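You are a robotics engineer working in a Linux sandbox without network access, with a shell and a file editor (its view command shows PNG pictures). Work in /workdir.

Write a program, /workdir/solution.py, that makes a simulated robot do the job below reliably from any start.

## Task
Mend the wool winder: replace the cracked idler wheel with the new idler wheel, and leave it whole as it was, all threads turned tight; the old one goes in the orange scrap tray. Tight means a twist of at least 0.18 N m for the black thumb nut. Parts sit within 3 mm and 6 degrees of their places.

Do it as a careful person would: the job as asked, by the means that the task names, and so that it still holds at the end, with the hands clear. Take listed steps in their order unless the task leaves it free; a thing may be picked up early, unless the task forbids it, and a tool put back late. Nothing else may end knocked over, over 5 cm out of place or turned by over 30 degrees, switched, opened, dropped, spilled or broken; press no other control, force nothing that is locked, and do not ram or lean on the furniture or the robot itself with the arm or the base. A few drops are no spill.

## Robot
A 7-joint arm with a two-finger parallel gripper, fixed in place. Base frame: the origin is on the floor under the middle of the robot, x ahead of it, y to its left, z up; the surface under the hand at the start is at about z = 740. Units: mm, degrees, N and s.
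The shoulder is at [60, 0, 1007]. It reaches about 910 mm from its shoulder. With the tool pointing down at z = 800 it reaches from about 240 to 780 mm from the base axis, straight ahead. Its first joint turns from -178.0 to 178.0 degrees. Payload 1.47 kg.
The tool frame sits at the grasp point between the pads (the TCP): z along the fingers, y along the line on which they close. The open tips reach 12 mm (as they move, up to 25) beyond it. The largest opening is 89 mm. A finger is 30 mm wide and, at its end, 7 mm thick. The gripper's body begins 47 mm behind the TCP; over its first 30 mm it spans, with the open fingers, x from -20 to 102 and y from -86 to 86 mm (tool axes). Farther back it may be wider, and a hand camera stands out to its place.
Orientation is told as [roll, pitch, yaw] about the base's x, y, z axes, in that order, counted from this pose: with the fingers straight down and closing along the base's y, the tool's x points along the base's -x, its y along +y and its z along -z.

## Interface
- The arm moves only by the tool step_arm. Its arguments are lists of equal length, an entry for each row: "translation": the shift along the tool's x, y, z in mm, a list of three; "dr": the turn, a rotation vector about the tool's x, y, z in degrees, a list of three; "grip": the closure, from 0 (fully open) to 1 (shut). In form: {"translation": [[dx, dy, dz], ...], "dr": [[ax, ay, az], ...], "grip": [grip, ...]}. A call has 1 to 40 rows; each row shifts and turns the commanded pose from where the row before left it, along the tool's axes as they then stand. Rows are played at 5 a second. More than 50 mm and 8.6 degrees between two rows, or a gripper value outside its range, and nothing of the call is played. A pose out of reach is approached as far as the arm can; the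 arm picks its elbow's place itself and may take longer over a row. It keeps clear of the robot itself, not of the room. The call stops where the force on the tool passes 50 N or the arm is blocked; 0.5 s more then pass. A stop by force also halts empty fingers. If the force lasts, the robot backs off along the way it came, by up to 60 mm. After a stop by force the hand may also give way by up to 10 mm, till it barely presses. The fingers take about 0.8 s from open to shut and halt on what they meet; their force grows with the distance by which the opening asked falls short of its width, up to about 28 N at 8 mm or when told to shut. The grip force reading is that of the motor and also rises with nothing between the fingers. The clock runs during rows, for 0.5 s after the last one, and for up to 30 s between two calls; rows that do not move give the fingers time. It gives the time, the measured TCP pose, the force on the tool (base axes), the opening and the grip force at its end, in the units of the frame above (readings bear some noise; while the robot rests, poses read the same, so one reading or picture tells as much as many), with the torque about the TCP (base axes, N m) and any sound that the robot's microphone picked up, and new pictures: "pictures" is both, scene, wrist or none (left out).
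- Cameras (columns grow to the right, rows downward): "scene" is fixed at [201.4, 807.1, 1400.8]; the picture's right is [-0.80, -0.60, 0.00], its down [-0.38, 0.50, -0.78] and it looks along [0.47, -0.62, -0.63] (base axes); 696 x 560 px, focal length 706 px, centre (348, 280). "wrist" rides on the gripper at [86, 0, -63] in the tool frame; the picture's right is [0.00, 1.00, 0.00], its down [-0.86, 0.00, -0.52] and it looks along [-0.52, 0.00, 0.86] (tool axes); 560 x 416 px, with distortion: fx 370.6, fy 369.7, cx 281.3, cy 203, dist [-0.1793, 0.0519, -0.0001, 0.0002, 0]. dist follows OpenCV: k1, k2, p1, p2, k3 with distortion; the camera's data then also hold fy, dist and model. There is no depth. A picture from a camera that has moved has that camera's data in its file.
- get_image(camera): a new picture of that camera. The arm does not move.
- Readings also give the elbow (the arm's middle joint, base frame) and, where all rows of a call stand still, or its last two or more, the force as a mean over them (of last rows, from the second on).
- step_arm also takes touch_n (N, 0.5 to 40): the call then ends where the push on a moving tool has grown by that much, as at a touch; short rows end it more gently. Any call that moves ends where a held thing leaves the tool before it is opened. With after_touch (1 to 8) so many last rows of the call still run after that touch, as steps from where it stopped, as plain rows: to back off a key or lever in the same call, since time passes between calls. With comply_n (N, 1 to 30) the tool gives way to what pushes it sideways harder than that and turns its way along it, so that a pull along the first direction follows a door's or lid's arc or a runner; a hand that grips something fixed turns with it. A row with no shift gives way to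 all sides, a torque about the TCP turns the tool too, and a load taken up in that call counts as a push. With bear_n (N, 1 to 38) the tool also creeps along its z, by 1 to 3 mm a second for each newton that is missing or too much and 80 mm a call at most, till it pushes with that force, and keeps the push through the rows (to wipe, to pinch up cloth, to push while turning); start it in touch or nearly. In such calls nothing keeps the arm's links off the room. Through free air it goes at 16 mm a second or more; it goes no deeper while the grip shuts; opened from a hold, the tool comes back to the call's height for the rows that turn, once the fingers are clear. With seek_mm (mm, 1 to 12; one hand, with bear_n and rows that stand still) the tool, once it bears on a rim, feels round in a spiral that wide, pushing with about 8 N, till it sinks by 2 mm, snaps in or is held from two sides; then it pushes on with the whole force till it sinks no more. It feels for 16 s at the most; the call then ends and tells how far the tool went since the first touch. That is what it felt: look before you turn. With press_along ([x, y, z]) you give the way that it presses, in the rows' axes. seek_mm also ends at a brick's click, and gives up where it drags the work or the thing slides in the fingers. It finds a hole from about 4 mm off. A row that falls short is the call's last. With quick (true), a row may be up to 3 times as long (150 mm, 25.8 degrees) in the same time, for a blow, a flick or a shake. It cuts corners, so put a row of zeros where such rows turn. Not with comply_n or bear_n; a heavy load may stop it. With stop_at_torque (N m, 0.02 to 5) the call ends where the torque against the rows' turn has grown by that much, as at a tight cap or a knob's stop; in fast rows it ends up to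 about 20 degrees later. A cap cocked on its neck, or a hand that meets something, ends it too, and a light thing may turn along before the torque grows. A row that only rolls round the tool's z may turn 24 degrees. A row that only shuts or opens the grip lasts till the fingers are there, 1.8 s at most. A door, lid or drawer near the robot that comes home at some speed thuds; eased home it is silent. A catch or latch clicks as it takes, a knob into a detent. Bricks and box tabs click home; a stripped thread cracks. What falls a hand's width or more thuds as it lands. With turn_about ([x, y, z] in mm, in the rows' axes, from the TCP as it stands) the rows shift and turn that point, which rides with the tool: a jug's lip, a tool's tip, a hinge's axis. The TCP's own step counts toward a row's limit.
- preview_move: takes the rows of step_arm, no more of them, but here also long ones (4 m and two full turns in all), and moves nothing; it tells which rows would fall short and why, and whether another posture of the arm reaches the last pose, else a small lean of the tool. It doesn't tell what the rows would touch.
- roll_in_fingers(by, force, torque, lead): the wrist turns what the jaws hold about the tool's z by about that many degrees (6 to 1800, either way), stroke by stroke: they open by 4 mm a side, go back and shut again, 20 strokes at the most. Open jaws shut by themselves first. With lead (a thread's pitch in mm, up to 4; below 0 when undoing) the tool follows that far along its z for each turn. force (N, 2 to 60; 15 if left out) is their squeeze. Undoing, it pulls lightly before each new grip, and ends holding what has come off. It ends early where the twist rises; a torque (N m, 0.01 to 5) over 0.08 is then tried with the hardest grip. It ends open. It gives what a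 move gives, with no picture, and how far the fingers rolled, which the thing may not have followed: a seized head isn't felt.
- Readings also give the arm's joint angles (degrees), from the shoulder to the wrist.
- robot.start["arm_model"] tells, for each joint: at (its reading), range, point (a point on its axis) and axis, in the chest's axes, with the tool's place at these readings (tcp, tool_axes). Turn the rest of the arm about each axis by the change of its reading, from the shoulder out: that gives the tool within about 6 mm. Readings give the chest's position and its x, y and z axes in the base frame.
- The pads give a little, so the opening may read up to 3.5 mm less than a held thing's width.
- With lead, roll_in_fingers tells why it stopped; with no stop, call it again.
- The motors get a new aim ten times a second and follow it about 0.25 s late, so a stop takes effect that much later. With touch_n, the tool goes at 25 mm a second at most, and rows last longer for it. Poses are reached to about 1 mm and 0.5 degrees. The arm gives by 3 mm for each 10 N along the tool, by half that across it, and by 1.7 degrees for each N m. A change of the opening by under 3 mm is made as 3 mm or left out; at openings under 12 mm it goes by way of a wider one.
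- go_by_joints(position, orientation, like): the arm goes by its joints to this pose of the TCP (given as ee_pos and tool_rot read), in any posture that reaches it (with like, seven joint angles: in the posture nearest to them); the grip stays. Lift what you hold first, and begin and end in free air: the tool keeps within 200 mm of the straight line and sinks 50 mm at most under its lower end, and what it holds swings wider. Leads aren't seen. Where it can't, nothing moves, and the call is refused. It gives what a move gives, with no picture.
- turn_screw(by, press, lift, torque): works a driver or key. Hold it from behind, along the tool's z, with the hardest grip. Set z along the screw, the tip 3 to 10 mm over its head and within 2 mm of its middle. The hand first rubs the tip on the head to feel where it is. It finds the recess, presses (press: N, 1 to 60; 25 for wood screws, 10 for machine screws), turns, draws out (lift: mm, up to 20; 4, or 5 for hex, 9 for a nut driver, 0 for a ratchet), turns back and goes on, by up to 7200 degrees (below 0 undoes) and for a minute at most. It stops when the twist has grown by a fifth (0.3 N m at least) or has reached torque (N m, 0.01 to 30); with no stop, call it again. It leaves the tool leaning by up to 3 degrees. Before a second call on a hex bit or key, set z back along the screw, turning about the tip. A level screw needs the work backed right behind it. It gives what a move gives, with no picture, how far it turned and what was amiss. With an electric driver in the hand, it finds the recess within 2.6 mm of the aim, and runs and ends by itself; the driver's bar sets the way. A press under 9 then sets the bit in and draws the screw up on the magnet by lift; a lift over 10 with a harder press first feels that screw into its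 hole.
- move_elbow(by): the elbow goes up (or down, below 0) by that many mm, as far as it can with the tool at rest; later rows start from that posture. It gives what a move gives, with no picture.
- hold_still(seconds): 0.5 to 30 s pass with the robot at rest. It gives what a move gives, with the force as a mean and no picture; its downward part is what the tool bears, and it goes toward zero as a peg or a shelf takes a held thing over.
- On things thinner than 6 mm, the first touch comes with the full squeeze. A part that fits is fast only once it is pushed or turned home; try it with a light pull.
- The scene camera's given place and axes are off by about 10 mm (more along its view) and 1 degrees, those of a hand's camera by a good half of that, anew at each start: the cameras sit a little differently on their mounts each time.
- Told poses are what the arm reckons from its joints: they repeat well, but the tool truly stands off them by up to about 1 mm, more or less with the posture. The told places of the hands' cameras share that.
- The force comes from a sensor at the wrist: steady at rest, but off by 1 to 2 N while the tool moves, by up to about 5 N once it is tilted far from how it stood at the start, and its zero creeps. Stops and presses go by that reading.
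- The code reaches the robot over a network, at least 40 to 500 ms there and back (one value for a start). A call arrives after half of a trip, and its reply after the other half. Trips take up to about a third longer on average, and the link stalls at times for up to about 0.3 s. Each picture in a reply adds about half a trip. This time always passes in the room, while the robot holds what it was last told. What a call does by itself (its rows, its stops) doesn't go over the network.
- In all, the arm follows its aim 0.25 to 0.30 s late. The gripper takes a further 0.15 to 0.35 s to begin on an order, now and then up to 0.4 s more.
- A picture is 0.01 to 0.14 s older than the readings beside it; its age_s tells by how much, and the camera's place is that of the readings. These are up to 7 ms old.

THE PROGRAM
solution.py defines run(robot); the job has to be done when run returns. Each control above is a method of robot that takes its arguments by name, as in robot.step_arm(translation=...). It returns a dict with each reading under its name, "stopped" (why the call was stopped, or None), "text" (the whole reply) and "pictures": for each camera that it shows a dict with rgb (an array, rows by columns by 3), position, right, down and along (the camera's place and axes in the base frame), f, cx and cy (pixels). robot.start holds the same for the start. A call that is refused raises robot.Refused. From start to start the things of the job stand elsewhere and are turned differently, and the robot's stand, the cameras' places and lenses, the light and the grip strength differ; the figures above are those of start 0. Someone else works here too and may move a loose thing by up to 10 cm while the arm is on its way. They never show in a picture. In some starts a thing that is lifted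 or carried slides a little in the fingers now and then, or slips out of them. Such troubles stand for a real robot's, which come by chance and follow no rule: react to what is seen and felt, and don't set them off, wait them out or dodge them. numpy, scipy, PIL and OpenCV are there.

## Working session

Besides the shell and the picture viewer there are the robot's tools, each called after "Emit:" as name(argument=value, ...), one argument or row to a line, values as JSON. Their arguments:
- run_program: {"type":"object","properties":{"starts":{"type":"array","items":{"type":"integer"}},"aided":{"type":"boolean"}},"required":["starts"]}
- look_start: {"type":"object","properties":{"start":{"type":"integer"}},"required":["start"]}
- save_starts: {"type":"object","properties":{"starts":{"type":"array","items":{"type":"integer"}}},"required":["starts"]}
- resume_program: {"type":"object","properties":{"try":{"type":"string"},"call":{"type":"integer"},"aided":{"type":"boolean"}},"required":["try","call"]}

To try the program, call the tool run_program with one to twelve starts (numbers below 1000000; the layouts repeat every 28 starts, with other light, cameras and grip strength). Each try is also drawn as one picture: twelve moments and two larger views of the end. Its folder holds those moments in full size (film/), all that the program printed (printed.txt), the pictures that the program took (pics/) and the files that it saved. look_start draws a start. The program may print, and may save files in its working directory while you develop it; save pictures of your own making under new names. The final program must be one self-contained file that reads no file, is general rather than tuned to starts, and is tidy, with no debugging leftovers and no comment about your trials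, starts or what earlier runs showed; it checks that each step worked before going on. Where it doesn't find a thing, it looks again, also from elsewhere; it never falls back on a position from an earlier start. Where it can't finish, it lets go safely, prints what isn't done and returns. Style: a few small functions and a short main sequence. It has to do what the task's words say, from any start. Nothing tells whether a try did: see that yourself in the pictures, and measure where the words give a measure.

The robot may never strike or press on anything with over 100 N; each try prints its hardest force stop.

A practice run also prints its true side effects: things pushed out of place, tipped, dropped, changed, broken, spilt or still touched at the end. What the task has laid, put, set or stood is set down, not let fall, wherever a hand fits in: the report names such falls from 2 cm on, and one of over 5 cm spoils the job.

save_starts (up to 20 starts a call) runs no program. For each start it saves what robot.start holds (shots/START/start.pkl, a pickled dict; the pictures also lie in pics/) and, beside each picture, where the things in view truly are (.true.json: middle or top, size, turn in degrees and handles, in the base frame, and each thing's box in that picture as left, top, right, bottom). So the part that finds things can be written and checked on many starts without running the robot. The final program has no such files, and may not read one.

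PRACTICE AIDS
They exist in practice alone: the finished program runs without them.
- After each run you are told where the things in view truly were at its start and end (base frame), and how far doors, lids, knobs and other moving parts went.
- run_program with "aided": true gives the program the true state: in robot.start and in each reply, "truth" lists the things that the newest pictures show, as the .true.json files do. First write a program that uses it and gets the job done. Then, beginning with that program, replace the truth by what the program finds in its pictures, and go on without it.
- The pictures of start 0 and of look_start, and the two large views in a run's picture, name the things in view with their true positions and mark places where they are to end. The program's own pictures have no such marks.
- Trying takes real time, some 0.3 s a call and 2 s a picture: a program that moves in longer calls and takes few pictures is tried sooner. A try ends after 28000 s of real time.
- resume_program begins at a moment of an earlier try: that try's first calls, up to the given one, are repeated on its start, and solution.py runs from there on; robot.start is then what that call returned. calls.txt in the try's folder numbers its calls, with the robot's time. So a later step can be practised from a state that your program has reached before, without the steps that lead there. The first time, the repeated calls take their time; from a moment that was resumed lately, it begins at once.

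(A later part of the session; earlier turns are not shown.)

```bash
cd /workdir && cat dev/build.sh && dev/build.sh && wc -l solution.py && awk 'length>120' solution.py | head && python -m pyflakes solution.py 2>&1 | head; sed -n 1,420p solution.py
```

```text
#!/bin/bash
# build.sh [dev [drops|topple]]
cd /workdir; cat src/[a-z]_*.py > solution.py
if [ "$1" = dev ]; then cat dev/proxy.py >> solution.py; [ -n "$2" ] && cat dev/$2.py >> solution.py; echo 'run = wrap(run)' >> solution.py; fi
python3 -m py_compile solution.py && wc -l solution.py
1307 solution.py
1307 solution.py
python3.13: No module named pyflakes
"""Mends the wool winder: takes off cone, thumb nut and guard, swaps the idler wheel and builds it up again.

Lengths are in mm, angles in degrees, and poses are 4 x 4 matrices in the base frame.
"""
from contextlib import suppress
from dataclasses import dataclass, replace
from itertools import product

import cv2
import numpy as np
from scipy.ndimage import gaussian_filter1d
from scipy.optimize import least_squares
from scipy.spatial.transform import Rotation

TABLE = 740.0
UP = np.array([0.0, 0.0, 1.0])
FINGERS_DOWN = np.diag([-1.0, 1.0, -1.0, 1.0])
inv, norm = np.linalg.inv, np.linalg.norm


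# ------------------------------------------------------------------ poses

def pose(shift=(0, 0, 0), turn=(0, 0, 0)):
    """The pose with this origin and this rotation vector."""
    matrix = np.eye(4)
    matrix[:3, :3] = Rotation.from_rotvec(turn, degrees=True).as_matrix()
    matrix[:3, 3] = shift
    return matrix


def turn_of(matrix):
    return Rotation.from_matrix(matrix[:3, :3]).as_rotvec(degrees=True)


def apply(matrix, points):
    return np.asarray(points, float) @ matrix[:3, :3].T + matrix[:3, 3]


def raised(matrix, height):
    return pose(height * UP) @ matrix


def between(start, goal, step):
    """The poses that lead straight to a goal, a step and 8 degrees apart at the most."""
    change = inv(start) @ goal
    count = int(max(norm(change[:3, 3]) / step, norm(turn_of(change)) / 8)) + 1
    return [start @ pose(part * change[:3, 3], part * turn_of(change)) for part in np.arange(1, count + 1) / count]


def unit(vector):
    return vector / max(norm(vector), 1e-9)


def wrapped(angle):
    return (angle + 180) % 360 - 180


def bearing(vector):
    return np.degrees(np.arctan2(vector[1], vector[0]))


def swing(start, end):
    """The rotation vector that takes one unit vector to another by the shortest way."""
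    axis = np.cross(start, end)
    return unit(axis) * np.degrees(np.arctan2(norm(axis), start @ end))


def grid(centre, reach, step):
    """The table points within reach of a centre."""
    ticks = np.arange(-(reach // step), reach // step + 1) * step
    offsets = np.array([(x, y, 0.0) for x in ticks for y in ticks])
    return offsets[norm(offsets, axis=1) <= reach] + [centre[0], centre[1], TABLE]


# ------------------------------------------------------------------ the things of the job

def rings(*profile, box=(0, 0), x=0.0, count=48):
    """Points on rings (radius, height), drawn round a rectangle of these half sides that is centred at x."""
    angles = (np.arange(count) + 0.5) * 2 * np.pi / count
    out = np.stack([np.cos(angles), np.sin(angles)], axis=1)
    middle = np.sign(out) * box + [x, 0]
    return np.concatenate([np.c_[middle + radius * out, np.full(count, height)] for radius, height in profile])


def strip(*corners, count=8):
    """Points along the lines from corner to corner."""
    return np.concatenate([np.linspace(a, b, count) for a, b in zip(corners, corners[1:])])


def frame(half_x, half_y, height):
    return strip(*[(half_x * x, half_y * y, height) for x, y in ((1, 1), (-1, 1), (-1, -1), (1, -1), (1, 1))])


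def marks(*profile, x=0.0):
    return rings(*profile, x=x, count=12)


@dataclass
class Block:
    """An upright prism with round corners; with a floor it is an open dish."""
    radius: float
    top: float
    centre: tuple = (0, 0)
    box: tuple = (0, 0)
    floor: float = None

    def beside(self, points):
        corner = np.abs(points[..., :2] - self.centre) - self.box
        return norm(np.maximum(corner, 0), axis=-1) + np.minimum(corner.max(axis=-1), 0) - self.radius

    def distance(self, points):
        side, above = self.beside(points), np.maximum(points[..., 2] - self.top, -points[..., 2])
        solid = np.hypot(np.maximum(side, 0), np.maximum(above, 0)) + np.minimum(np.maximum(side, above), 0)
        return solid if self.floor is None else np.maximum(solid, -side - 5)


class Easel:
    """The leaflet's leaning board and its foot, with a margin all round."""

    @staticmethod
    def distance(points):
        x, y, z = np.moveaxis(points, -1, 0)
        face, back, edge = 0.451 * z - 0.892 * (y + 97), y + 0.226 * z - 97, np.hypot(y - 37, z - 265)
        side = np.where(0.451 * (y + 97) + 0.892 * z > 297, edge, np.maximum(face, back))
        return np.maximum(side, np.abs(x) - 210) - 10


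@dataclass(eq=False)
class Thing:
    """Marks (points, colour) serve the search, outlines (points, colour) the exact fit, blocks the planning."""
    name: str
    marks: list
    outlines: list
    blocks: list
    yaws: range = range(1)    # that the search tries
    step: float = 6           # of the search's grid
    least: float = 0.55       # likeness that a find must have


@dataclass(eq=False)
class Part(Thing):
    """A round part with its origin in its foot."""
    radius: float = 0
    height: float = 0
    width: float = 0      # where it is gripped
    tips: float = 0       # height of the fingertips over its foot
    seat: tuple = ()      # place of its foot on the winder
    post: float = 58      # height of the post that it goes on
    sag: float = 10       # allowed for its sliding down in the fingers


def wheel(name, hub, tyre):
    return Part(name,
                [(marks((9, 14), (14, 14)), hub), (marks((22, 14)), tyre), (marks((17.5, 14)), "edge")],
                [(rings((17.6, 14)), hub), (rings((5.4, 14)), None), (rings((26, 1.5), (26, 12.5)), tyre)],
                [Block(26, 14)], least=0.38, radius=26, height=14, width=52, tips=2.5, seat=(0, 0, 23))


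@dataclass(eq=False)
class Toppled(Part):
    """A part that lies on its side, with its origin under the place where it is gripped."""
    part: Part = None
    lie: np.ndarray = None    # the part's own pose in this frame
    axis: float = 0           # height of its axis over the origin


def toppled(part, lie, profile, colour, **sizes):
    """The part in this pose; the profile's rings (radius, height) lie well inside it."""
    outlines = [(apply(lie, points), shade) for points, shade in part.outlines if shade == colour]
    solid = np.concatenate([points for points, _ in outlines])
    radius, height = norm(solid[:, :2], axis=1).max(), solid[:, 2].max()
    signs = [(apply(lie, marks(*profile)), colour),
             (marks((radius + 8, 10)), "no " + colour), (marks((radius + 16, 10)), "green")]
    return Toppled("toppled " + part.name, signs, outlines, [Block(radius, height)], least=0.73,
                   height=height, width=part.width, part=part, lie=lie, **sizes)


CRANK_X, SPINDLE_X = -74.5, 48.5
WINDER = Thing(
    "wool winder",
    [(np.r_[strip((-30, 47, 21), (115, 47, 21)), strip((-30, -47, 21), (115, -47, 21)),
            strip((115, -35, 21), (115, 35, 21), count=4)], "red"),
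     (marks((15, 37), (38, 37), x=CRANK_X), "pale"), (frame(150, 76, 0), "green")],
    [(rings((22.5, 0), (22.5, 20), (21.5, 21), box=(107.2, 33.2)), "red"),
     (rings((48, 23), (48, 36.2), x=CRANK_X), "pale"), (rings((22, 23), (22, 35), x=SPINDLE_X), "plain")],
    [Block(22, 21, box=(108, 34)), Block(48, 37, (CRANK_X, 0)), Block(22, 35, (SPINDLE_X, 0)),
     Block(8, 87, (SPINDLE_X, 0)), Block(4, 58), Block(16, 122, (114, 22)), Block(38, 65, (CRANK_X, 0))],
    yaws=range(0, 360, 15), step=20, least=0.38)
TRAY = Thing(
    "orange scrap tray",
    [(frame(55, 45, 25), "orange"), (frame(35, 30, 10), "orange"), (frame(85, 75, 10), "green")],
    [(rings((13, 0), (13, 30), box=(51.5, 41.5)), "no green")],
    [Block(13, 30, box=(52, 42), floor=4)], yaws=range(0, 180, 15), step=16)
DISH = Thing(
    "spares dish",
    [(frame(44, 44, 4), "pale"), (frame(68, 68, 0), "green")],
    [(rings((16, 0), (16, 8), box=(39, 39)), "pale")],
    [Block(16, 8, box=(39, 39), floor=4)], yaws=range(0, 90, 15), step=12)
BOARD = np.array([(-210, -97, 0), (210, -97, 0), (210, 37, 265), (-210, 37, 265)], float)
LEAFLET = Thing(
    "leaflet",
    [(strip((-195, -89, 15), (195, -89, 15), count=24), "pale"),
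     (strip((-200, -112, 0), (200, -112, 0), count=24), "green"),
     (np.r_[strip((-228, -105, 0), (-228, -90, 15)), strip((228, -105, 0), (228, -90, 15))], "green"),
     (np.concatenate([strip((-190, y, 2 * y + 194), (190, y, 2 * y + 194)) for y in (-80, -50, -20, 10)]), "print"),
     (np.r_[strip((-245, -82, 30), (-245, 3, 200)), strip((245, -82, 30), (245, 3, 200))], "no print")],
    [(BOARD, "paper")], [Easel], yaws=range(0, 360, 10), step=24)
CONE = Part(
    "blue winding cone",
    [(marks((32, 4)), "blue"), (marks((8, 45), (8, 85)), "blue"), (marks((52, 2)), "no blue")],
    [(rings((41.2, 0), (41.2, 4)), "blue"), (rings((19, 15), (15.5, 86), (13, 89)), "blue")],
    [Block(42, 8), Block(20, 89)],
    radius=42, height=89, width=36, tips=37, seat=(SPINDLE_X, 0, 66), post=87, sag=30)
NUT = Part(
    "black thumb nut",
    [(marks((6, 13), (10, 13)), "black"), (marks((13.5, 13)), "edge"), (marks((24, 7)), "no black")],
    [(rings((13.5, 0), (13.5, 12.5)), "black"), (rings((3, 13)), None)],
    [Block(14, 13)], radius=14, height=13, width=27, tips=2, seat=(0, 0, 46))
GUARD = Part(
    "wheel guard",
    [(marks((12, 8), (22, 8)), "plain"), (marks((28.5, 8)), "edge"), (marks((3.6, 8)), "edge"),
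     (marks((14, 8), (20, 8)), "no edge")],
    [(rings((28.2, 7.6)), "plain"), (rings((3.6, 8)), None)],
    [Block(29, 8)], radius=29, height=8, width=58, tips=1.2, seat=(0, 0, 38))
OLD_WHEEL = wheel("cracked idler wheel", "plain", "brown")
NEW_WHEEL = wheel("new idler wheel", "yellow", "black")
PARTS = (NEW_WHEEL, OLD_WHEEL, GUARD, NUT, CONE)
TOPPLED = {NUT: toppled(NUT, pose((6.5, 0, 13.5), (0, -90, 0)), [(9, 4), (9, 9)], "black",
                        radius=12, axis=13.5, tips=9, yaws=range(0, 180, 20)),
           CONE: toppled(CONE, pose((58, 0, 40.5), (0, -107, 0)), [(36, 2), (12, 45), (10, 80)], "blue",
                         radius=24, axis=23, tips=15, yaws=range(0, 360, 20), step=12)}
TOPPLED.update({part: toppled(part, pose((7, 0, 26), (0, -90, 0)), [(22, 4), (22, 10)], tyre,
                              radius=10, axis=26, tips=20, yaws=range(0, 180, 15))
                for part, tyre in ((OLD_WHEEL, "brown"), (NEW_WHEEL, "black"))})
WHOLE_WINDER = replace(WINDER, outlines=WINDER.outlines[:2] + [(CONE.outlines[0][0] + CONE.seat, "blue")])


def forms(thing):
    """The same thing, upright and toppled."""
    return next((pair for pair in TOPPLED.items() if thing in pair), (thing,))


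# ------------------------------------------------------------------ pictures

def ramp(value, low, high):
    return np.clip((value - low) / (high - low), 0, 1)


def balanced(rgb):
    """The picture with its colour cast and exposure evened out on the green table top."""
    rgb = rgb.astype(np.float32) / 255
    hue, sat, val = cv2.split(cv2.cvtColor(rgb, cv2.COLOR_RGB2HSV))
    table = (hue > 70) & (hue < 185) & (sat > 0.1) & (val > 0.25)
    if table.mean() < 0.02:
        return rgb
    table &= val >= np.median(val[table])
    return rgb * (np.array([0.56, 0.66, 0.56]) / np.median(rgb[table], axis=0)).astype(np.float32)


def colour_masks(rgb, glare):
    """For each colour name, how well each pixel matches it, from 0 to 1. Glare may cover any colour."""
    hue, sat, val = cv2.split(cv2.cvtColor(cv2.GaussianBlur(rgb, (0, 0), 1.0), cv2.COLOR_RGB2HSV))

    def tint(middle, spread, least):
        return ramp(np.abs(wrapped(hue - middle)), spread + 5, spread - 5) * ramp(sat, 0.7 * least, 1.3 * least)

    masks = {"green": tint(125, 45, 0.085), "red": tint(-2, 16, 0.25), "orange": tint(26, 14, 0.55),
             "yellow": np.maximum(tint(54, 14, 0.27), tint(66, 20, 0.13) / 2), "blue": tint(208, 22, 0.2),
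             "brown": tint(30, 16, 0.2) * ramp(sat, 0.65, 0.55)}
    masks["plain"] = (1 - masks["green"]) * ramp(sat, 0.32, 0.2)
    masks["pale"] = masks["plain"] * ramp(val, 0.35, 0.55)
    masks["paper"] = (1 - masks["green"]) * ramp(val, 0.15, 0.3)
    masks["black"] = np.maximum(masks["plain"] * ramp(val, 0.7, 0.3), ramp(val, 0.14, 0.08))
    smooth = cv2.GaussianBlur(np.sqrt(rgb), (0, 0), 1.2)
    slope = np.hypot(norm(np.gradient(smooth, axis=0), axis=2), norm(np.gradient(smooth, axis=1), axis=2))
    masks["edge"] = cv2.dilate(ramp(slope, 0.008, 0.025), np.ones((3, 3), np.uint8))
    masks["print"] = masks["paper"] * ramp(cv2.GaussianBlur(masks["edge"], (0, 0), 8), 0.05, 0.3)
    masks.update({"no " + name: 1 - mask for name, mask in masks.items()})
    masks.update({name: np.maximum(masks[name], 0.4 * glare) for name in ("red", "yellow", "blue", "black")})
    return masks


def pixels(image, at):
    """The image's values at these places; zero outside it."""
    at = at.astype(np.float32)
    return cv2.remap(image, at[..., 0], at[..., 1], cv2.INTER_LINEAR)


class View:
    """A picture and its camera; mount is the camera's true pose within its told one."""

    def __init__(self, picture, mount=np.eye(4)):
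        axes = Rotation.from_matrix(np.array([picture[axis] for axis in ("right", "down", "along")]).T)
        self.told, self.mount = pose(picture["position"], axes.as_rotvec(degrees=True)), mount
        self.focus = np.array([picture["f"], picture.get("fy", picture["f"])])
        self.centre = np.array([picture["cx"], picture["cy"]])
        self.bend = picture.get("dist", (0, 0))[:2]
        rgb = balanced(picture["rgb"])
        glare = ramp(picture["rgb"].min(axis=2).astype(np.float32), 170, 230)
        self.tones, self.masks = np.sqrt(rgb), colour_masks(rgb, glare)
        self.shown = np.pad(np.ones(np.subtract(rgb.shape[:2], 6), np.float32), 3)

    def rays(self, points):
        local = apply(inv(self.told @ self.mount), points)
        return np.clip(local[..., :2] / np.maximum(local[..., 2:], 1e-3), -3, 3)

    def project(self, points):
        rays = self.rays(points)
        square = (rays ** 2).sum(axis=-1, keepdims=True)
        return rays * (1 + self.bend[0] * square + self.bend[1] * square ** 2) * self.focus + self.centre

    def rim(self, points, count=72):
        """Evenly spaced places on a convex solid's silhouette, as weights of its points."""
        rays = self.rays(points).astype(np.float32)
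        hull = cv2.convexHull(rays, returnPoints=False)[:, 0]
        hull = np.r_[hull, hull[0]]
        length = np.r_[0, np.cumsum(norm(np.diff(rays[hull], axis=0), axis=1) + 1e-9)]
        place = np.interp(np.linspace(0, length[-1], count, endpoint=False), length, np.arange(len(hull)))
        corner, share = place.astype(int), place[:, None] % 1
        weights = np.eye(len(points))
        return weights[hull[corner]] * (1 - share) + weights[hull[corner + 1]] * share

    def hide(self, points, margin=2):
        """Leaves out what a convex solid covers."""
        outline = self.project(self.rim(points) @ points).round().astype(np.int32)
        cv2.fillPoly(self.shown, [outline], 0)
        cv2.polylines(self.shown, [outline], True, 0, 2 * margin)

    def count(self, points, colour):
        """For each row of points, the shares that show this colour and that are seen at all."""
        at = self.project(points)
        shown = pixels(self.shown, at)
        return (pixels(self.masks[colour], at) * shown).mean(axis=-1), shown.mean(axis=-1)

    def edges(self, points, colour, reach):
        """Looks for a solid's edge within reach of its silhouette."""
        rim = self.rim(points) @ points
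        at = self.project(rim)
        along = np.roll(at, -1, axis=0) - np.roll(at, 1, axis=0)
        normals = along[:, ::-1] * [1, -1] / np.maximum(norm(along, axis=1, keepdims=True), 1e-9)
        normals *= np.sign(((at - at.mean(axis=0)) * normals).sum())
        scale = self.focus[0] / norm(rim - self.told[:3, 3], axis=1).mean()
        reach = max(round(scale * min(reach, 0.3 * np.ptp(rim, axis=0).max())), 2)
        steps = np.arange(-reach - 3, reach + 3.1, 0.25)
        lines = at[:, None] + steps[:, None] * normals[:, None]
        shown = pixels(self.shown, lines[:, 12:-12])
        slope = 4 * norm(gaussian_filter1d(pixels(self.tones, lines), 3, axis=1, order=1), axis=2)[:, 12:-12] * shown
        due = shown[:, 4 * reach] > 0.5
        if colour:
            match = pixels(self.masks[colour], lines)
            slope *= match[:, :-24] * (1 - 0.7 * match[:, 24:])
            due &= match[:, 4 * reach:4 * reach + 25].min(axis=1) < 0.7
        best = slope.argmax(axis=1)
        found = (slope.max(axis=1) > 0.006) & (best > 0) & (best < 8 * reach) & (shown[:, 4 * reach] > 0.5)
        edge = at + steps[best + 12, None] * normals
        return Sighting(self, rim[found], normals[found], edge[found], reach, due[found], due.sum())


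@dataclass
class Sighting:
    """Points of a silhouette and the edges found for them; due are those that colour sets off from their ground."""
    view: View
    rim: np.ndarray
    normals: np.ndarray
    edge: np.ndarray
    reach: int
    due: np.ndarray
    all_due: int

    def misses(self, move):
        return ((self.view.project(apply(move, self.rim)) - self.edge) * self.normals).sum(axis=1)


def share(views, points, colour):
    """For each row of points, the share that shows this colour; what is barely seen gets a low one."""
    matching, seen = np.sum([view.count(points, colour) for view in views], axis=0)
    return (matching + 0.05) / (seen + 0.2)


def likeness(views, thing, centres, yaw):
    """How much it looks as if the thing stood at each of these centres, from 0 to 1."""
    shares = [share(views, centres[:, None] + apply(pose(turn=yaw * UP), points), colour)
              for points, colour in thing.marks]
    return np.prod(shares, axis=0) ** (1 / len(shares))


def resembles(views, thing, place):
    return likeness(views, thing, place[None, :3, 3], bearing(place[:, 0]))[0]


def search(views, thing, centres):
    """The thing's likeliest poses near these centres, the best first."""
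    def best_of(spots, yaws):
        scores = np.array([likeness(views, thing, spots, yaw) for yaw in yaws])
        return scores.max(axis=0), np.array(yaws)[scores.argmax(axis=0)]

    def refined(centre, yaw):
        for shrink in (3, 9):
            spots = grid(centre, 3.7 * thing.step / shrink, thing.step / shrink) + (centre[2] - TABLE) * UP
            near = yaw + np.arange(-3, 4) * thing.yaws.step / shrink
            scores, yaws = best_of(spots, near if len(thing.yaws) > 1 else [0])
            centre, yaw = spots[scores.argmax()], yaws[scores.argmax()]
        return pose(centre, yaw * UP), scores.max()

    rough, headings = best_of(centres, thing.yaws)
    finds = []
    while rough.max() > 0 and len(finds) < 12:
        top = rough.argmax()
        finds.append(refined(centres[top], headings[top]))
        rough[norm(centres - centres[top], axis=1) < 1.5 * thing.step] = 0
    return [place for place, _ in sorted(finds, key=lambda find: -find[1])]


def fit(views, thing, guess, spread, reach, mount_spread=(0,) * 6):
    """Fits the thing's outlines to the edges in the views; gives its pose and the share of its outlines that fits.

    spread tells how far it may lie from the guess, along and about the guess's axes. With mount_spread
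    the camera's mount is fitted too, and left in the views.
    """
    spreads = np.r_[spread, mount_spread]
```

```bash
cd /workdir && sed -n 420,860p solution.py
```

```text
    spreads = np.r_[spread, mount_spread]
    free, mount = np.flatnonzero(spreads), views[0].mount

    def placed(values):
        change = np.zeros(12)
        change[free] = values * spreads[free]
        for view in views if any(mount_spread) else []:
            view.mount = mount @ pose(change[6:9], change[9:])
        return guess @ pose(change[:3], change[3:6])

    def misses(values):
        move = placed(values) @ inv(current)
        gaps = np.concatenate([4 * sighting.misses(move) / sighting.reach for sighting in sightings])
        return np.r_[np.sign(gaps) * np.sqrt(np.log1p(gaps ** 2)), values]

    values = np.zeros(len(free))
    for band in np.geomspace(reach, 0.9, 3 if reach < 6 else 5):
        current = placed(values)
        sightings = [view.edges(apply(current, points), colour, band)
                     for points, colour in thing.outlines for view in views]
        values = least_squares(misses, values, max_nfev=12).x
    place = placed(values)
    fitting = [np.abs(sighting.misses(place @ inv(current))) < 1.3 for sighting in sightings]
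    tally = np.array([(good.sum(), sighting.all_due + (good & ~sighting.due).sum())
                      for good, sighting in zip(fitting, sightings)]).reshape(len(thing.outlines), -1, 2).sum(axis=1)
    good, due = tally.T
    return place, np.prod(((good + 2) / (due + 4)) ** (due / max(due.sum(), 1))) * min(due.sum() / 40, 1)


# ------------------------------------------------------------------ the arm

SHOULDER = np.array([60.0, 0.0, 1007.0])
UPPER_ARM, FOREARM, STRETCH = 297.7, 351.1, 640.0
WRIST_BACK, WRIST_IN = 247.0, 76.0
ELBOW_RADIUS, LIMB_RADIUS = 85.0, 47.0
WIDEST = 89.0         # opening of the fingers
CRUISE = 1065.0       # height at which the hand is clear of everything


class Mishap(Exception):
    """A step has not worked."""


def lattice(low, high):
    return np.array(list(product(*[np.linspace(a, b, int(abs(b - a) // 20) + 2) for a, b in zip(low, high)])))


def tip_reach(opening):
    """How far the fingertips reach beyond the TCP."""
    return np.interp(opening, [0, 18, 36, 52.8, 70.8, 88.8], [24.6, 25.3, 24.8, 22.5, 18.6, 12.3])


def fingers(opening):
    """Pads, their backs and their knuckles as solids in the tool frame."""
    pad, tip = opening / 2, tip_reach(opening)
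    return [lattice((-15, side * (pad + inner), tip - low), (15, side * (pad + outer), tip - high))
            for side in (1, -1) for inner, outer, low, high in ((0, 7, 0, 42), (7, 14, 14, 50), (7, 30, 36, 70))]


def hand(opening):
    return np.concatenate(fingers(opening) + [
        lattice((-12, -opening / 2 - 42, -90), (12, opening / 2 + 42, -47)),
        lattice((-25, -50, -150), (25, 50, -47)), lattice((40, -15, -110), (104, 15, -55)),
        lattice((-57, -20, -125), (-40, 20, -80))])


def limbs(tool):
    """The elbow, kept up, and the middle line of forearm and wrist. The elbow dips as the tool leans sideways."""
    flange = tool[:3, 3] - WRIST_BACK * tool[:3, 2]
    across = unit(np.cross(UP, flange - SHOULDER))
    wrist = flange - WRIST_IN * unit(np.cross(tool[:3, 2], across))
    span, along = norm(wrist - SHOULDER), unit(wrist - SHOULDER)
    part = (span ** 2 + UPPER_ARM ** 2 - FOREARM ** 2) / (2 * span)
    elbow = SHOULDER + part * along + np.sqrt(max(UPPER_ARM ** 2 - part ** 2, 0)) * np.cross(along, across)
    elbow[2] -= 30 * abs(tool[:3, 2] @ across)
    crook = elbow + 0.33 * (wrist - elbow) + 0.15 * np.cross(wrist - elbow, across)
    return np.r_[[elbow], strip(crook, wrist, flange, tool[:3, 3] - 150 * tool[:3, 2], count=16)]


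def lean_needed(point):
    """How far the fingers must lean away from the shoulder to get to a point."""
    offset, link = point - SHOULDER, np.hypot(WRIST_BACK, WRIST_IN)
    cosine = (offset @ offset + link ** 2 - STRETCH ** 2) / (2 * norm(offset) * link)
    return np.degrees(np.arctan2(norm(offset[:2]), -offset[2]) - np.arccos(np.clip(cosine, -1, 1))
                      - np.arctan2(WRIST_IN, WRIST_BACK))


def coordinates(tool):
    """A tool pose as place, sideways lean, inward lean and spin; the spin is about the last joint's angle."""
    local = pose(turn=-bearing(tool[:3, 3] - SHOULDER) * UP) @ tool
    lean = swing(-UP, local[:3, 2])
    return np.r_[tool[:3, 3], lean[:2], -bearing((pose(turn=-lean) @ local)[:3, 0])]


def tool_at(place):
    """The tool pose with these coordinates, leaning further where the arm would not reach it otherwise."""
    lean = (place[3], min(place[4], -lean_needed(place[:3])), 0)
    return (pose(place[:3], bearing(place[:3] - SHOULDER) * UP) @ pose(turn=lean)
            @ pose(turn=(180 - place[5]) * UP) @ FINGERS_DOWN)


def reachable(tool):
    place = coordinates(tool)
    return lean_needed(place[:3]) <= -place[4] and abs(place[5]) < 160 and norm((place[:3] - SHOULDER)[:2]) > 250


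def leg(start, goal):
    rows = int(np.ceil(max(norm((goal - start)[:3]) / 25, norm((goal - start)[3:]) / 6)))
    return [tool_at(place) for place in np.linspace(start, goal, rows + 1)[1:]]


def route(start, goal, height, bulge=0):
    """Tool poses that lead to a height and across by a bend, and those that lead down from there."""
    lifted, over = start.copy(), goal.copy()
    lifted[2] = over[2] = height
    bend = (lifted + over) / 2
    bend[:3] += bulge * np.cross(UP, (goal - start)[:3]) / max(norm((goal - start)[:2]), 60)
    return leg(start, lifted) + leg(lifted, bend) + leg(bend, over), leg(over, goal) + [tool_at(goal)]


class Arm:
    """Moves the robot and keeps its newest readings."""

    def __init__(self, robot):
        self.robot, self.grip = robot, 0.0
        self.mount, self.droop = np.eye(4), 0.0    # how camera and tool truly stand off their told poses
        self.note(robot.start)

    def note(self, reply, aim=None):
        """Takes in a reply. Rows count from the commanded pose, so that is kept beside the measured one."""
        self.reading, self.opening = reply, reply["opening"]
        self.tool = pose(reply["ee_pos"] - self.droop * UP)
        self.tool[:3, :3] = Rotation.from_euler("xyz", reply["tool_rot"], degrees=True).as_matrix()
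        self.aim = self.tool = self.tool @ FINGERS_DOWN
        if aim is not None and not reply["stopped"]:
            lag = inv(aim) @ self.tool
            if norm(lag[:3, 3]) < 2 and norm(turn_of(lag)) < 1.5:
                self.aim = aim @ pose(0.3 * lag[:3, 3], 0.3 * turn_of(lag))
        return reply["stopped"]

    def place(self):
        place, joint = coordinates(self.aim), self.reading["joint angles"][6]
        return np.r_[place[:5], joint + wrapped(place[5] - joint)]

    def follow(self, poses, step=40, **options):
        """Goes straight from pose to pose, in rows no longer than a step; gives the reason if it was stopped."""
        poses = [row for a, b in zip([self.aim] + poses, poses) for row in between(a, b, step)]
        while poses:
            rows = [inv(a) @ b for a, b in zip([self.aim] + poses, poses[:40])]
            reply = self.robot.step_arm(translation=[row[:3, 3].tolist() for row in rows],
                                        dr=[turn_of(row).tolist() for row in rows],
                                        grip=[self.grip] * len(rows), **options)
            if self.note(reply, poses[len(rows) - 1]):
                return reply["stopped"]
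            poses = poses[40:]
        return None

    def slide(self, goal, step=20, **options):
        return self.follow([goal, goal], step, **options)

    def cruise(self, point, spin):
        """Goes high over a point, with the fingers down."""
        across, down = route(self.place(), np.r_[point[:2], CRUISE, 0, 0, spin], CRUISE)
        return self.follow(across + down)

    def unfold(self, point):
        """Goes high over a point, into the posture whose elbow stays up over the leaflet."""
        place = np.r_[point[:2], 1140, 0, 0, np.copysign(135, self.place()[5])]
        angles = Rotation.from_matrix((tool_at(place) @ FINGERS_DOWN)[:3, :3]).as_euler("xyz", degrees=True)
        self.slide(raised(self.aim, place[2] - self.aim[2, 3]))
        with suppress(self.robot.Refused):
            self.note(self.robot.go_by_joints(position=place[:3].tolist(), orientation=angles.tolist(),
                                              like=[bearing(point - SHOULDER), 20, 0, 60, 0, 90, place[5]]))

    def open_to(self, width):
        if abs(width - self.opening) > 1.5:
            self.grip = float(np.clip(1 - width / WIDEST, 0, 1))
            self.follow([self.aim])
            self.follow([self.aim] * 2)

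    def view(self, camera="wrist"):
        picture = self.robot.get_image(camera=camera)["pictures"][camera]
        if camera == "scene":
            return View(picture)
        view = View(picture, self.mount)
        for solid in fingers(self.opening):
            view.hide(apply(self.tool, solid), margin=4)
        return view


# ------------------------------------------------------------------ the work bench

MARGIN = 12.0         # kept round hand and load
LIMB_MARGIN = 30.0    # kept round the arm
TILTS = (0, 20, 30, 40, 48)


def grasp(part, tilt=0):
    """The tool's pose in a part's frame, with the pads' lowest corner just over the part's foot."""
    corner = pose((15 * max(0, 1 - tilt / 30), 0, part.tips), (0, tilt, 0)) @ FINGERS_DOWN
    return corner @ pose((15, 0, -tip_reach(part.width)))


class Bench:
    """Knows where things are and what the hand holds, and finds the hand's way among them."""

    def __init__(self, arm):
        self.arm, self.places, self.table = arm, {}, None
        self.held, self.hold = None, None
        self.first_views = []    # from before anything was taken apart

    def seat(self, part):
        return self.places[WINDER] @ pose(part.seat)

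    def lost(self, thing):
        return not any(form in self.places for form in forms(thing))

    def seated(self, part):
        """Whether the part is on its post."""
        if part not in self.places:
            return False
        offset = self.places[part][:3, 3] - self.seat(part)[:3, 3]
        return norm(offset[:2]) < 5 and abs(offset[2]) < 16

    def settle(self, thing, place):
        riders = [part for part in PARTS if self.seated(part)] if thing is WINDER else []
        for form in forms(thing):
            self.places.pop(form, None)
        self.places[thing] = place
        self.places.update({part: self.seat(part) for part in riders})

    def load(self):
        """What the hand holds, as solids in the tool frame."""
        return [apply(inv(self.hold), rings((block.radius, -self.held.sag), (block.radius, block.top), count=16))
                for block in (self.held.blocks if self.held else [])]

    def overhang(self):
        """How far fingers or load reach below the TCP."""
        return self.hold[2, 3] if self.held else 25

    def blocks(self, points, ignore):
        return [(block, apply(inv(place), points), place[2, 3])
                for thing, place in self.places.items() if thing not in ignore for block in thing.blocks]

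    def gaps(self, points, ignore=()):
        distances = [block.distance(local) for block, local, _ in self.blocks(points, ignore)]
        return np.min([np.full(points.shape[:-1], np.inf), *distances], axis=0)

    def ground(self, points, part):
        """The heights at which a part would stand at these points."""
        return np.max([np.where(block.beside(local) < 0, foot + (block.floor or block.top), TABLE)
                       for block, local, foot in self.blocks(points, (LEAFLET, *forms(part)))
                       if block.top < 40], axis=0)

    def headroom(self, tools, ignore=()):
        """For each tool pose, how far the arm stays from everything."""
        gaps = self.gaps(np.array([limbs(tool) for tool in tools]), ignore)
        return np.minimum(gaps[:, 0] - ELBOW_RADIUS, gaps.min(axis=1) - LIMB_RADIUS)

    def crowding(self, tools, opening, ignore=()):
        """A penalty for each tool pose in which hand, load or arm come near something."""
        solid = np.concatenate([hand(opening), *self.load()])
        gaps = self.gaps(np.array([apply(tool, solid) for tool in tools]), ignore).min(axis=1)
        return np.maximum(MARGIN - gaps, LIMB_MARGIN - self.headroom(tools, ignore)).clip(0) ** 2

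    def freest(self, place, holds, opening, ignore=(), step=15):
        """Of these holds, turned by steps about a place's axis, the freest: its penalty, tool pose and hold."""
        options, spin = [], self.arm.place()[5]
        for (rank, hold), yaw in product(enumerate(holds), range(0, 360, step)):
            tool = place @ pose(turn=yaw * UP) @ hold
            approach = [tool @ pose((0, 0, -back)) for back in (0, 30, 65)]
            if reachable(tool) and reachable(approach[1]) and self.headroom([tool], ignore)[0] > -6:
                cost = self.crowding(approach, opening, ignore).sum() + (30 + 12 * rank if rank else 0)
                options.append((cost + abs(coordinates(tool)[5] - spin) / 30, tool, hold))
        if not options:
            raise Mishap("that place is out of reach")
        return min(options, key=lambda option: option[0])

    def travel(self, goal):
        """Takes the hand to a pose by a free way; a load is carried low, and the way down is felt."""
        start, end = self.arm.place(), coordinates(goal)
        clearance = 15 + self.held.sag if self.held else np.clip(norm((end - start)[:2]), 25, 135)
        lowest = max(start[2], end[2], TABLE + clearance + self.overhang())
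        best, least = None, np.inf
        for effort, rise, bulge in sorted(((rise + abs(bulge) / 2) / 4, rise, bulge)
                                          for rise in (0, 25, 50, 80, 120, 180, 250)
                                          for bulge in (0, 50, -50, 100, -100)):
            if effort >= least:
                break
            across, down = route(start, end, lowest + rise, bulge)
            cost = effort + self.crowding(across + down, self.arm.opening).sum()
            if cost < least:
                best, least = (across, down), cost
        for poses, options in zip(best, ({}, {"touch_n": 8})):
            for first in range(0, len(poses), 15):
                self.raise_elbow()
                self.check(self.arm.follow(poses[first:first + 15], **options))
        if norm(self.arm.tool[:3, 3] - goal[:3, 3]) > 8:
            raise Mishap("the arm fell short")

    def raise_elbow(self):
        """Keeps the forearm high where it passes over the leaflet."""
        line = limbs(self.arm.tool)
        sag = line[0, 2] - self.arm.reading["elbow"][2]
        if sag > 8 and LEAFLET in self.places and \
                Easel.distance(apply(inv(self.places[LEAFLET]), line[:17])).min() < 190:
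            self.arm.note(self.arm.robot.move_elbow(by=float(sag)))

    def check(self, stop):
        """Raises a mishap if the load is gone or a move was stopped."""
        if self.held and self.arm.opening < self.held.width - 8:
            self.held = None
            raise Mishap("it has slipped out of the fingers")
        if stop:
            raise Mishap(stop)


# ------------------------------------------------------------------ looking

MOUNT_SPREAD = (5, 5, 7, 0.5, 0.5, 0.35)


def look(bench, camera="wrist"):
    """A new view, without the pictures on the leaflet and what the hand holds."""
    view = bench.arm.view(camera)
    if LEAFLET in bench.places:
        view.hide(apply(bench.places[LEAFLET], BOARD))
    for solid in bench.load():
        view.hide(apply(bench.arm.tool, solid), margin=6)
    return view


def look_round(bench, centre):
    """Four views from high over a point, each facing another way."""
    arm, views, span = bench.arm, [], norm((centre - SHOULDER)[:2])
    centre = SHOULDER + (centre - SHOULDER) * np.clip(span, 380, 740) / span
    for spin in sorted((-135, -45, 45, 135), reverse=bool(arm.place()[5] > 0)):
        aside = apply(pose(turn=(bearing(centre - SHOULDER) - spin) * UP), (30, 0, 0))
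        bench.check(arm.cruise(centre + aside, spin))
        views.append(look(bench))
    return views


def look_closely(bench):
    """Up to three views of the winder from just over its cone."""
    views = []
    for yaw in (-50, 50, 0):
        goal = bench.places[WINDER] @ pose((-20, 0, 190), yaw * UP) @ FINGERS_DOWN
        if bench.crowding([goal], bench.arm.opening)[0] < 25 and abs(coordinates(goal)[5]) < 160:
            bench.travel(goal)
            views.append(look(bench))
    return views


def calibrate(bench, views, guess, reach):
    """Fits the pose of the whole winder together with how the hand's camera really sits."""
    winder, fitting = fit(views, WHOLE_WINDER, guess, (10, 10, 0, 0, 0, 5), reach, MOUNT_SPREAD)
    if fitting < 0.4:
        raise Mishap("the views of it do not agree")
    bench.places[WINDER], bench.arm.mount = winder, views[0].mount
    bench.places.update({part: bench.seat(part) for part in (OLD_WHEEL, GUARD, NUT, CONE)})


def standing_room(bench, views, thing, near, reach):
    """The points within reach where the thing could stand; a part may also be on dish, tray or winder."""
    centres = grid(near, reach, thing.step)
    if isinstance(thing, Part):
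        centres[:, 2] = bench.ground(centres, thing)
        round_it, body = (centres[:, None] + marks(ring) for ring in ((thing.radius + 12, 0), (thing.radius - 4, 5)))
        possible = (centres[:, 2] > TABLE) | (share(views, round_it, "green") > 0.35)
        possible &= bench.gaps(body, forms(thing) + ((WINDER,) if thing in PARTS else ())).min(axis=1) > 0
    else:
        possible = bench.gaps(centres + 5 * UP, ignore=(thing, TRAY, DISH, *PARTS)) > 0
    return centres[possible] if possible.any() else centres[:1]


def hide_others(bench, views, part):
    """Leaves the other loose parts out of the views."""
    for view, other in product(views, PARTS):
        if other not in forms(part) and other in bench.places and not bench.seated(other):
            view.hide(apply(bench.places[other], rings((other.width / 2, 0), (other.width / 2, other.height))))


def candidates(bench, views, thing, near, reach):
    """The thing's likeliest poses within reach, but for spots that looked like a lost part from the first."""
    if isinstance(thing, Part):
        hide_others(bench, views, thing)
    return [place for place in search(views, thing, standing_room(bench, views, thing, near, reach))
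            if thing not in (NUT, *TOPPLED.values()) or resembles(bench.first_views, thing, place) < 0.5]


def spot(bench, views, thing, near, reach, rival=0):
    """Notes the thing's pose if the views show it near a point, better than a rival fit; gives its fit, else 0."""
    shape = WHOLE_WINDER if thing is WINDER and bench.seated(CONE) else thing
    spread = (10, 10, 0, 0, 0, 6 * (len(thing.yaws) > 1))
    guesses = [bench.places[thing]] if thing in bench.places else []
    if thing in PARTS:
        guesses.append(bench.seat(thing))
    fits = [fit(views, shape, guess, spread, 4) for guess in guesses]
    if max([fitting for _, fitting in fits], default=0) < 0.6:
        finds = candidates(bench, views, thing, near, reach)
        fits += [fit(views, shape, guess, spread, band) for guess in finds[:1] for band in (4, 14)]
        fits += [found for found in (fit(views, shape, guess, spread, 4) for guess in finds[1:6]) if found[1] > 0.65]
    for place, fitting in sorted(fits, key=lambda found: -found[1]):
        if fitting > max(rival, 0.42) and resembles(views, thing, place) > thing.least:
            bench.settle(thing, place)
            return fitting
    return 0


def spot_leaflet(bench, views, near):
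    """Notes the leaflet's pose if the views show it, and leaves its pictures out of them."""
    place = candidates(bench, views, LEAFLET, near, 450)[0]
    for _ in range(2):
        place, fitting = fit(views, LEAFLET, place, (10, 10, 0, 0, 0, 6), 14)
    if fitting > 0.35 and resembles(views, LEAFLET, place) > LEAFLET.least:
        bench.places[LEAFLET] = place
        for view in views:
            view.hide(apply(place, BOARD))


def likely_places(bench, thing):
    """Where the thing was last, where the fixed camera has it, and beyond both ends of the winder."""
    yield bench.places.get(thing, bench.arm.tool)[:3, 3]
    winder = bench.places[WINDER]
    yield from (place[:3, 3] for place in candidates(bench, [look(bench, "scene")], thing, winder[:3, 3], 480)[:1])
    yield from apply(winder, [(180, 0, 0), (-180, 0, 0)])


def find(bench, thing):
    """Looks for a thing from above, at one place after another. It may have toppled."""
    for centre in likely_places(bench, thing):
        views = look_round(bench, centre)
        if bench.lost(DISH):
            spot(bench, views, DISH, centre, 450)
        fitting = spot(bench, views, thing, centre, 450)
        if thing in TOPPLED and fitting < 0.6:
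            fitting += spot(bench, views, TOPPLED[thing], centre, 300, rival=fitting)
        if fitting:
            return
    raise Mishap(f"the {thing.name} is nowhere to be seen")
```

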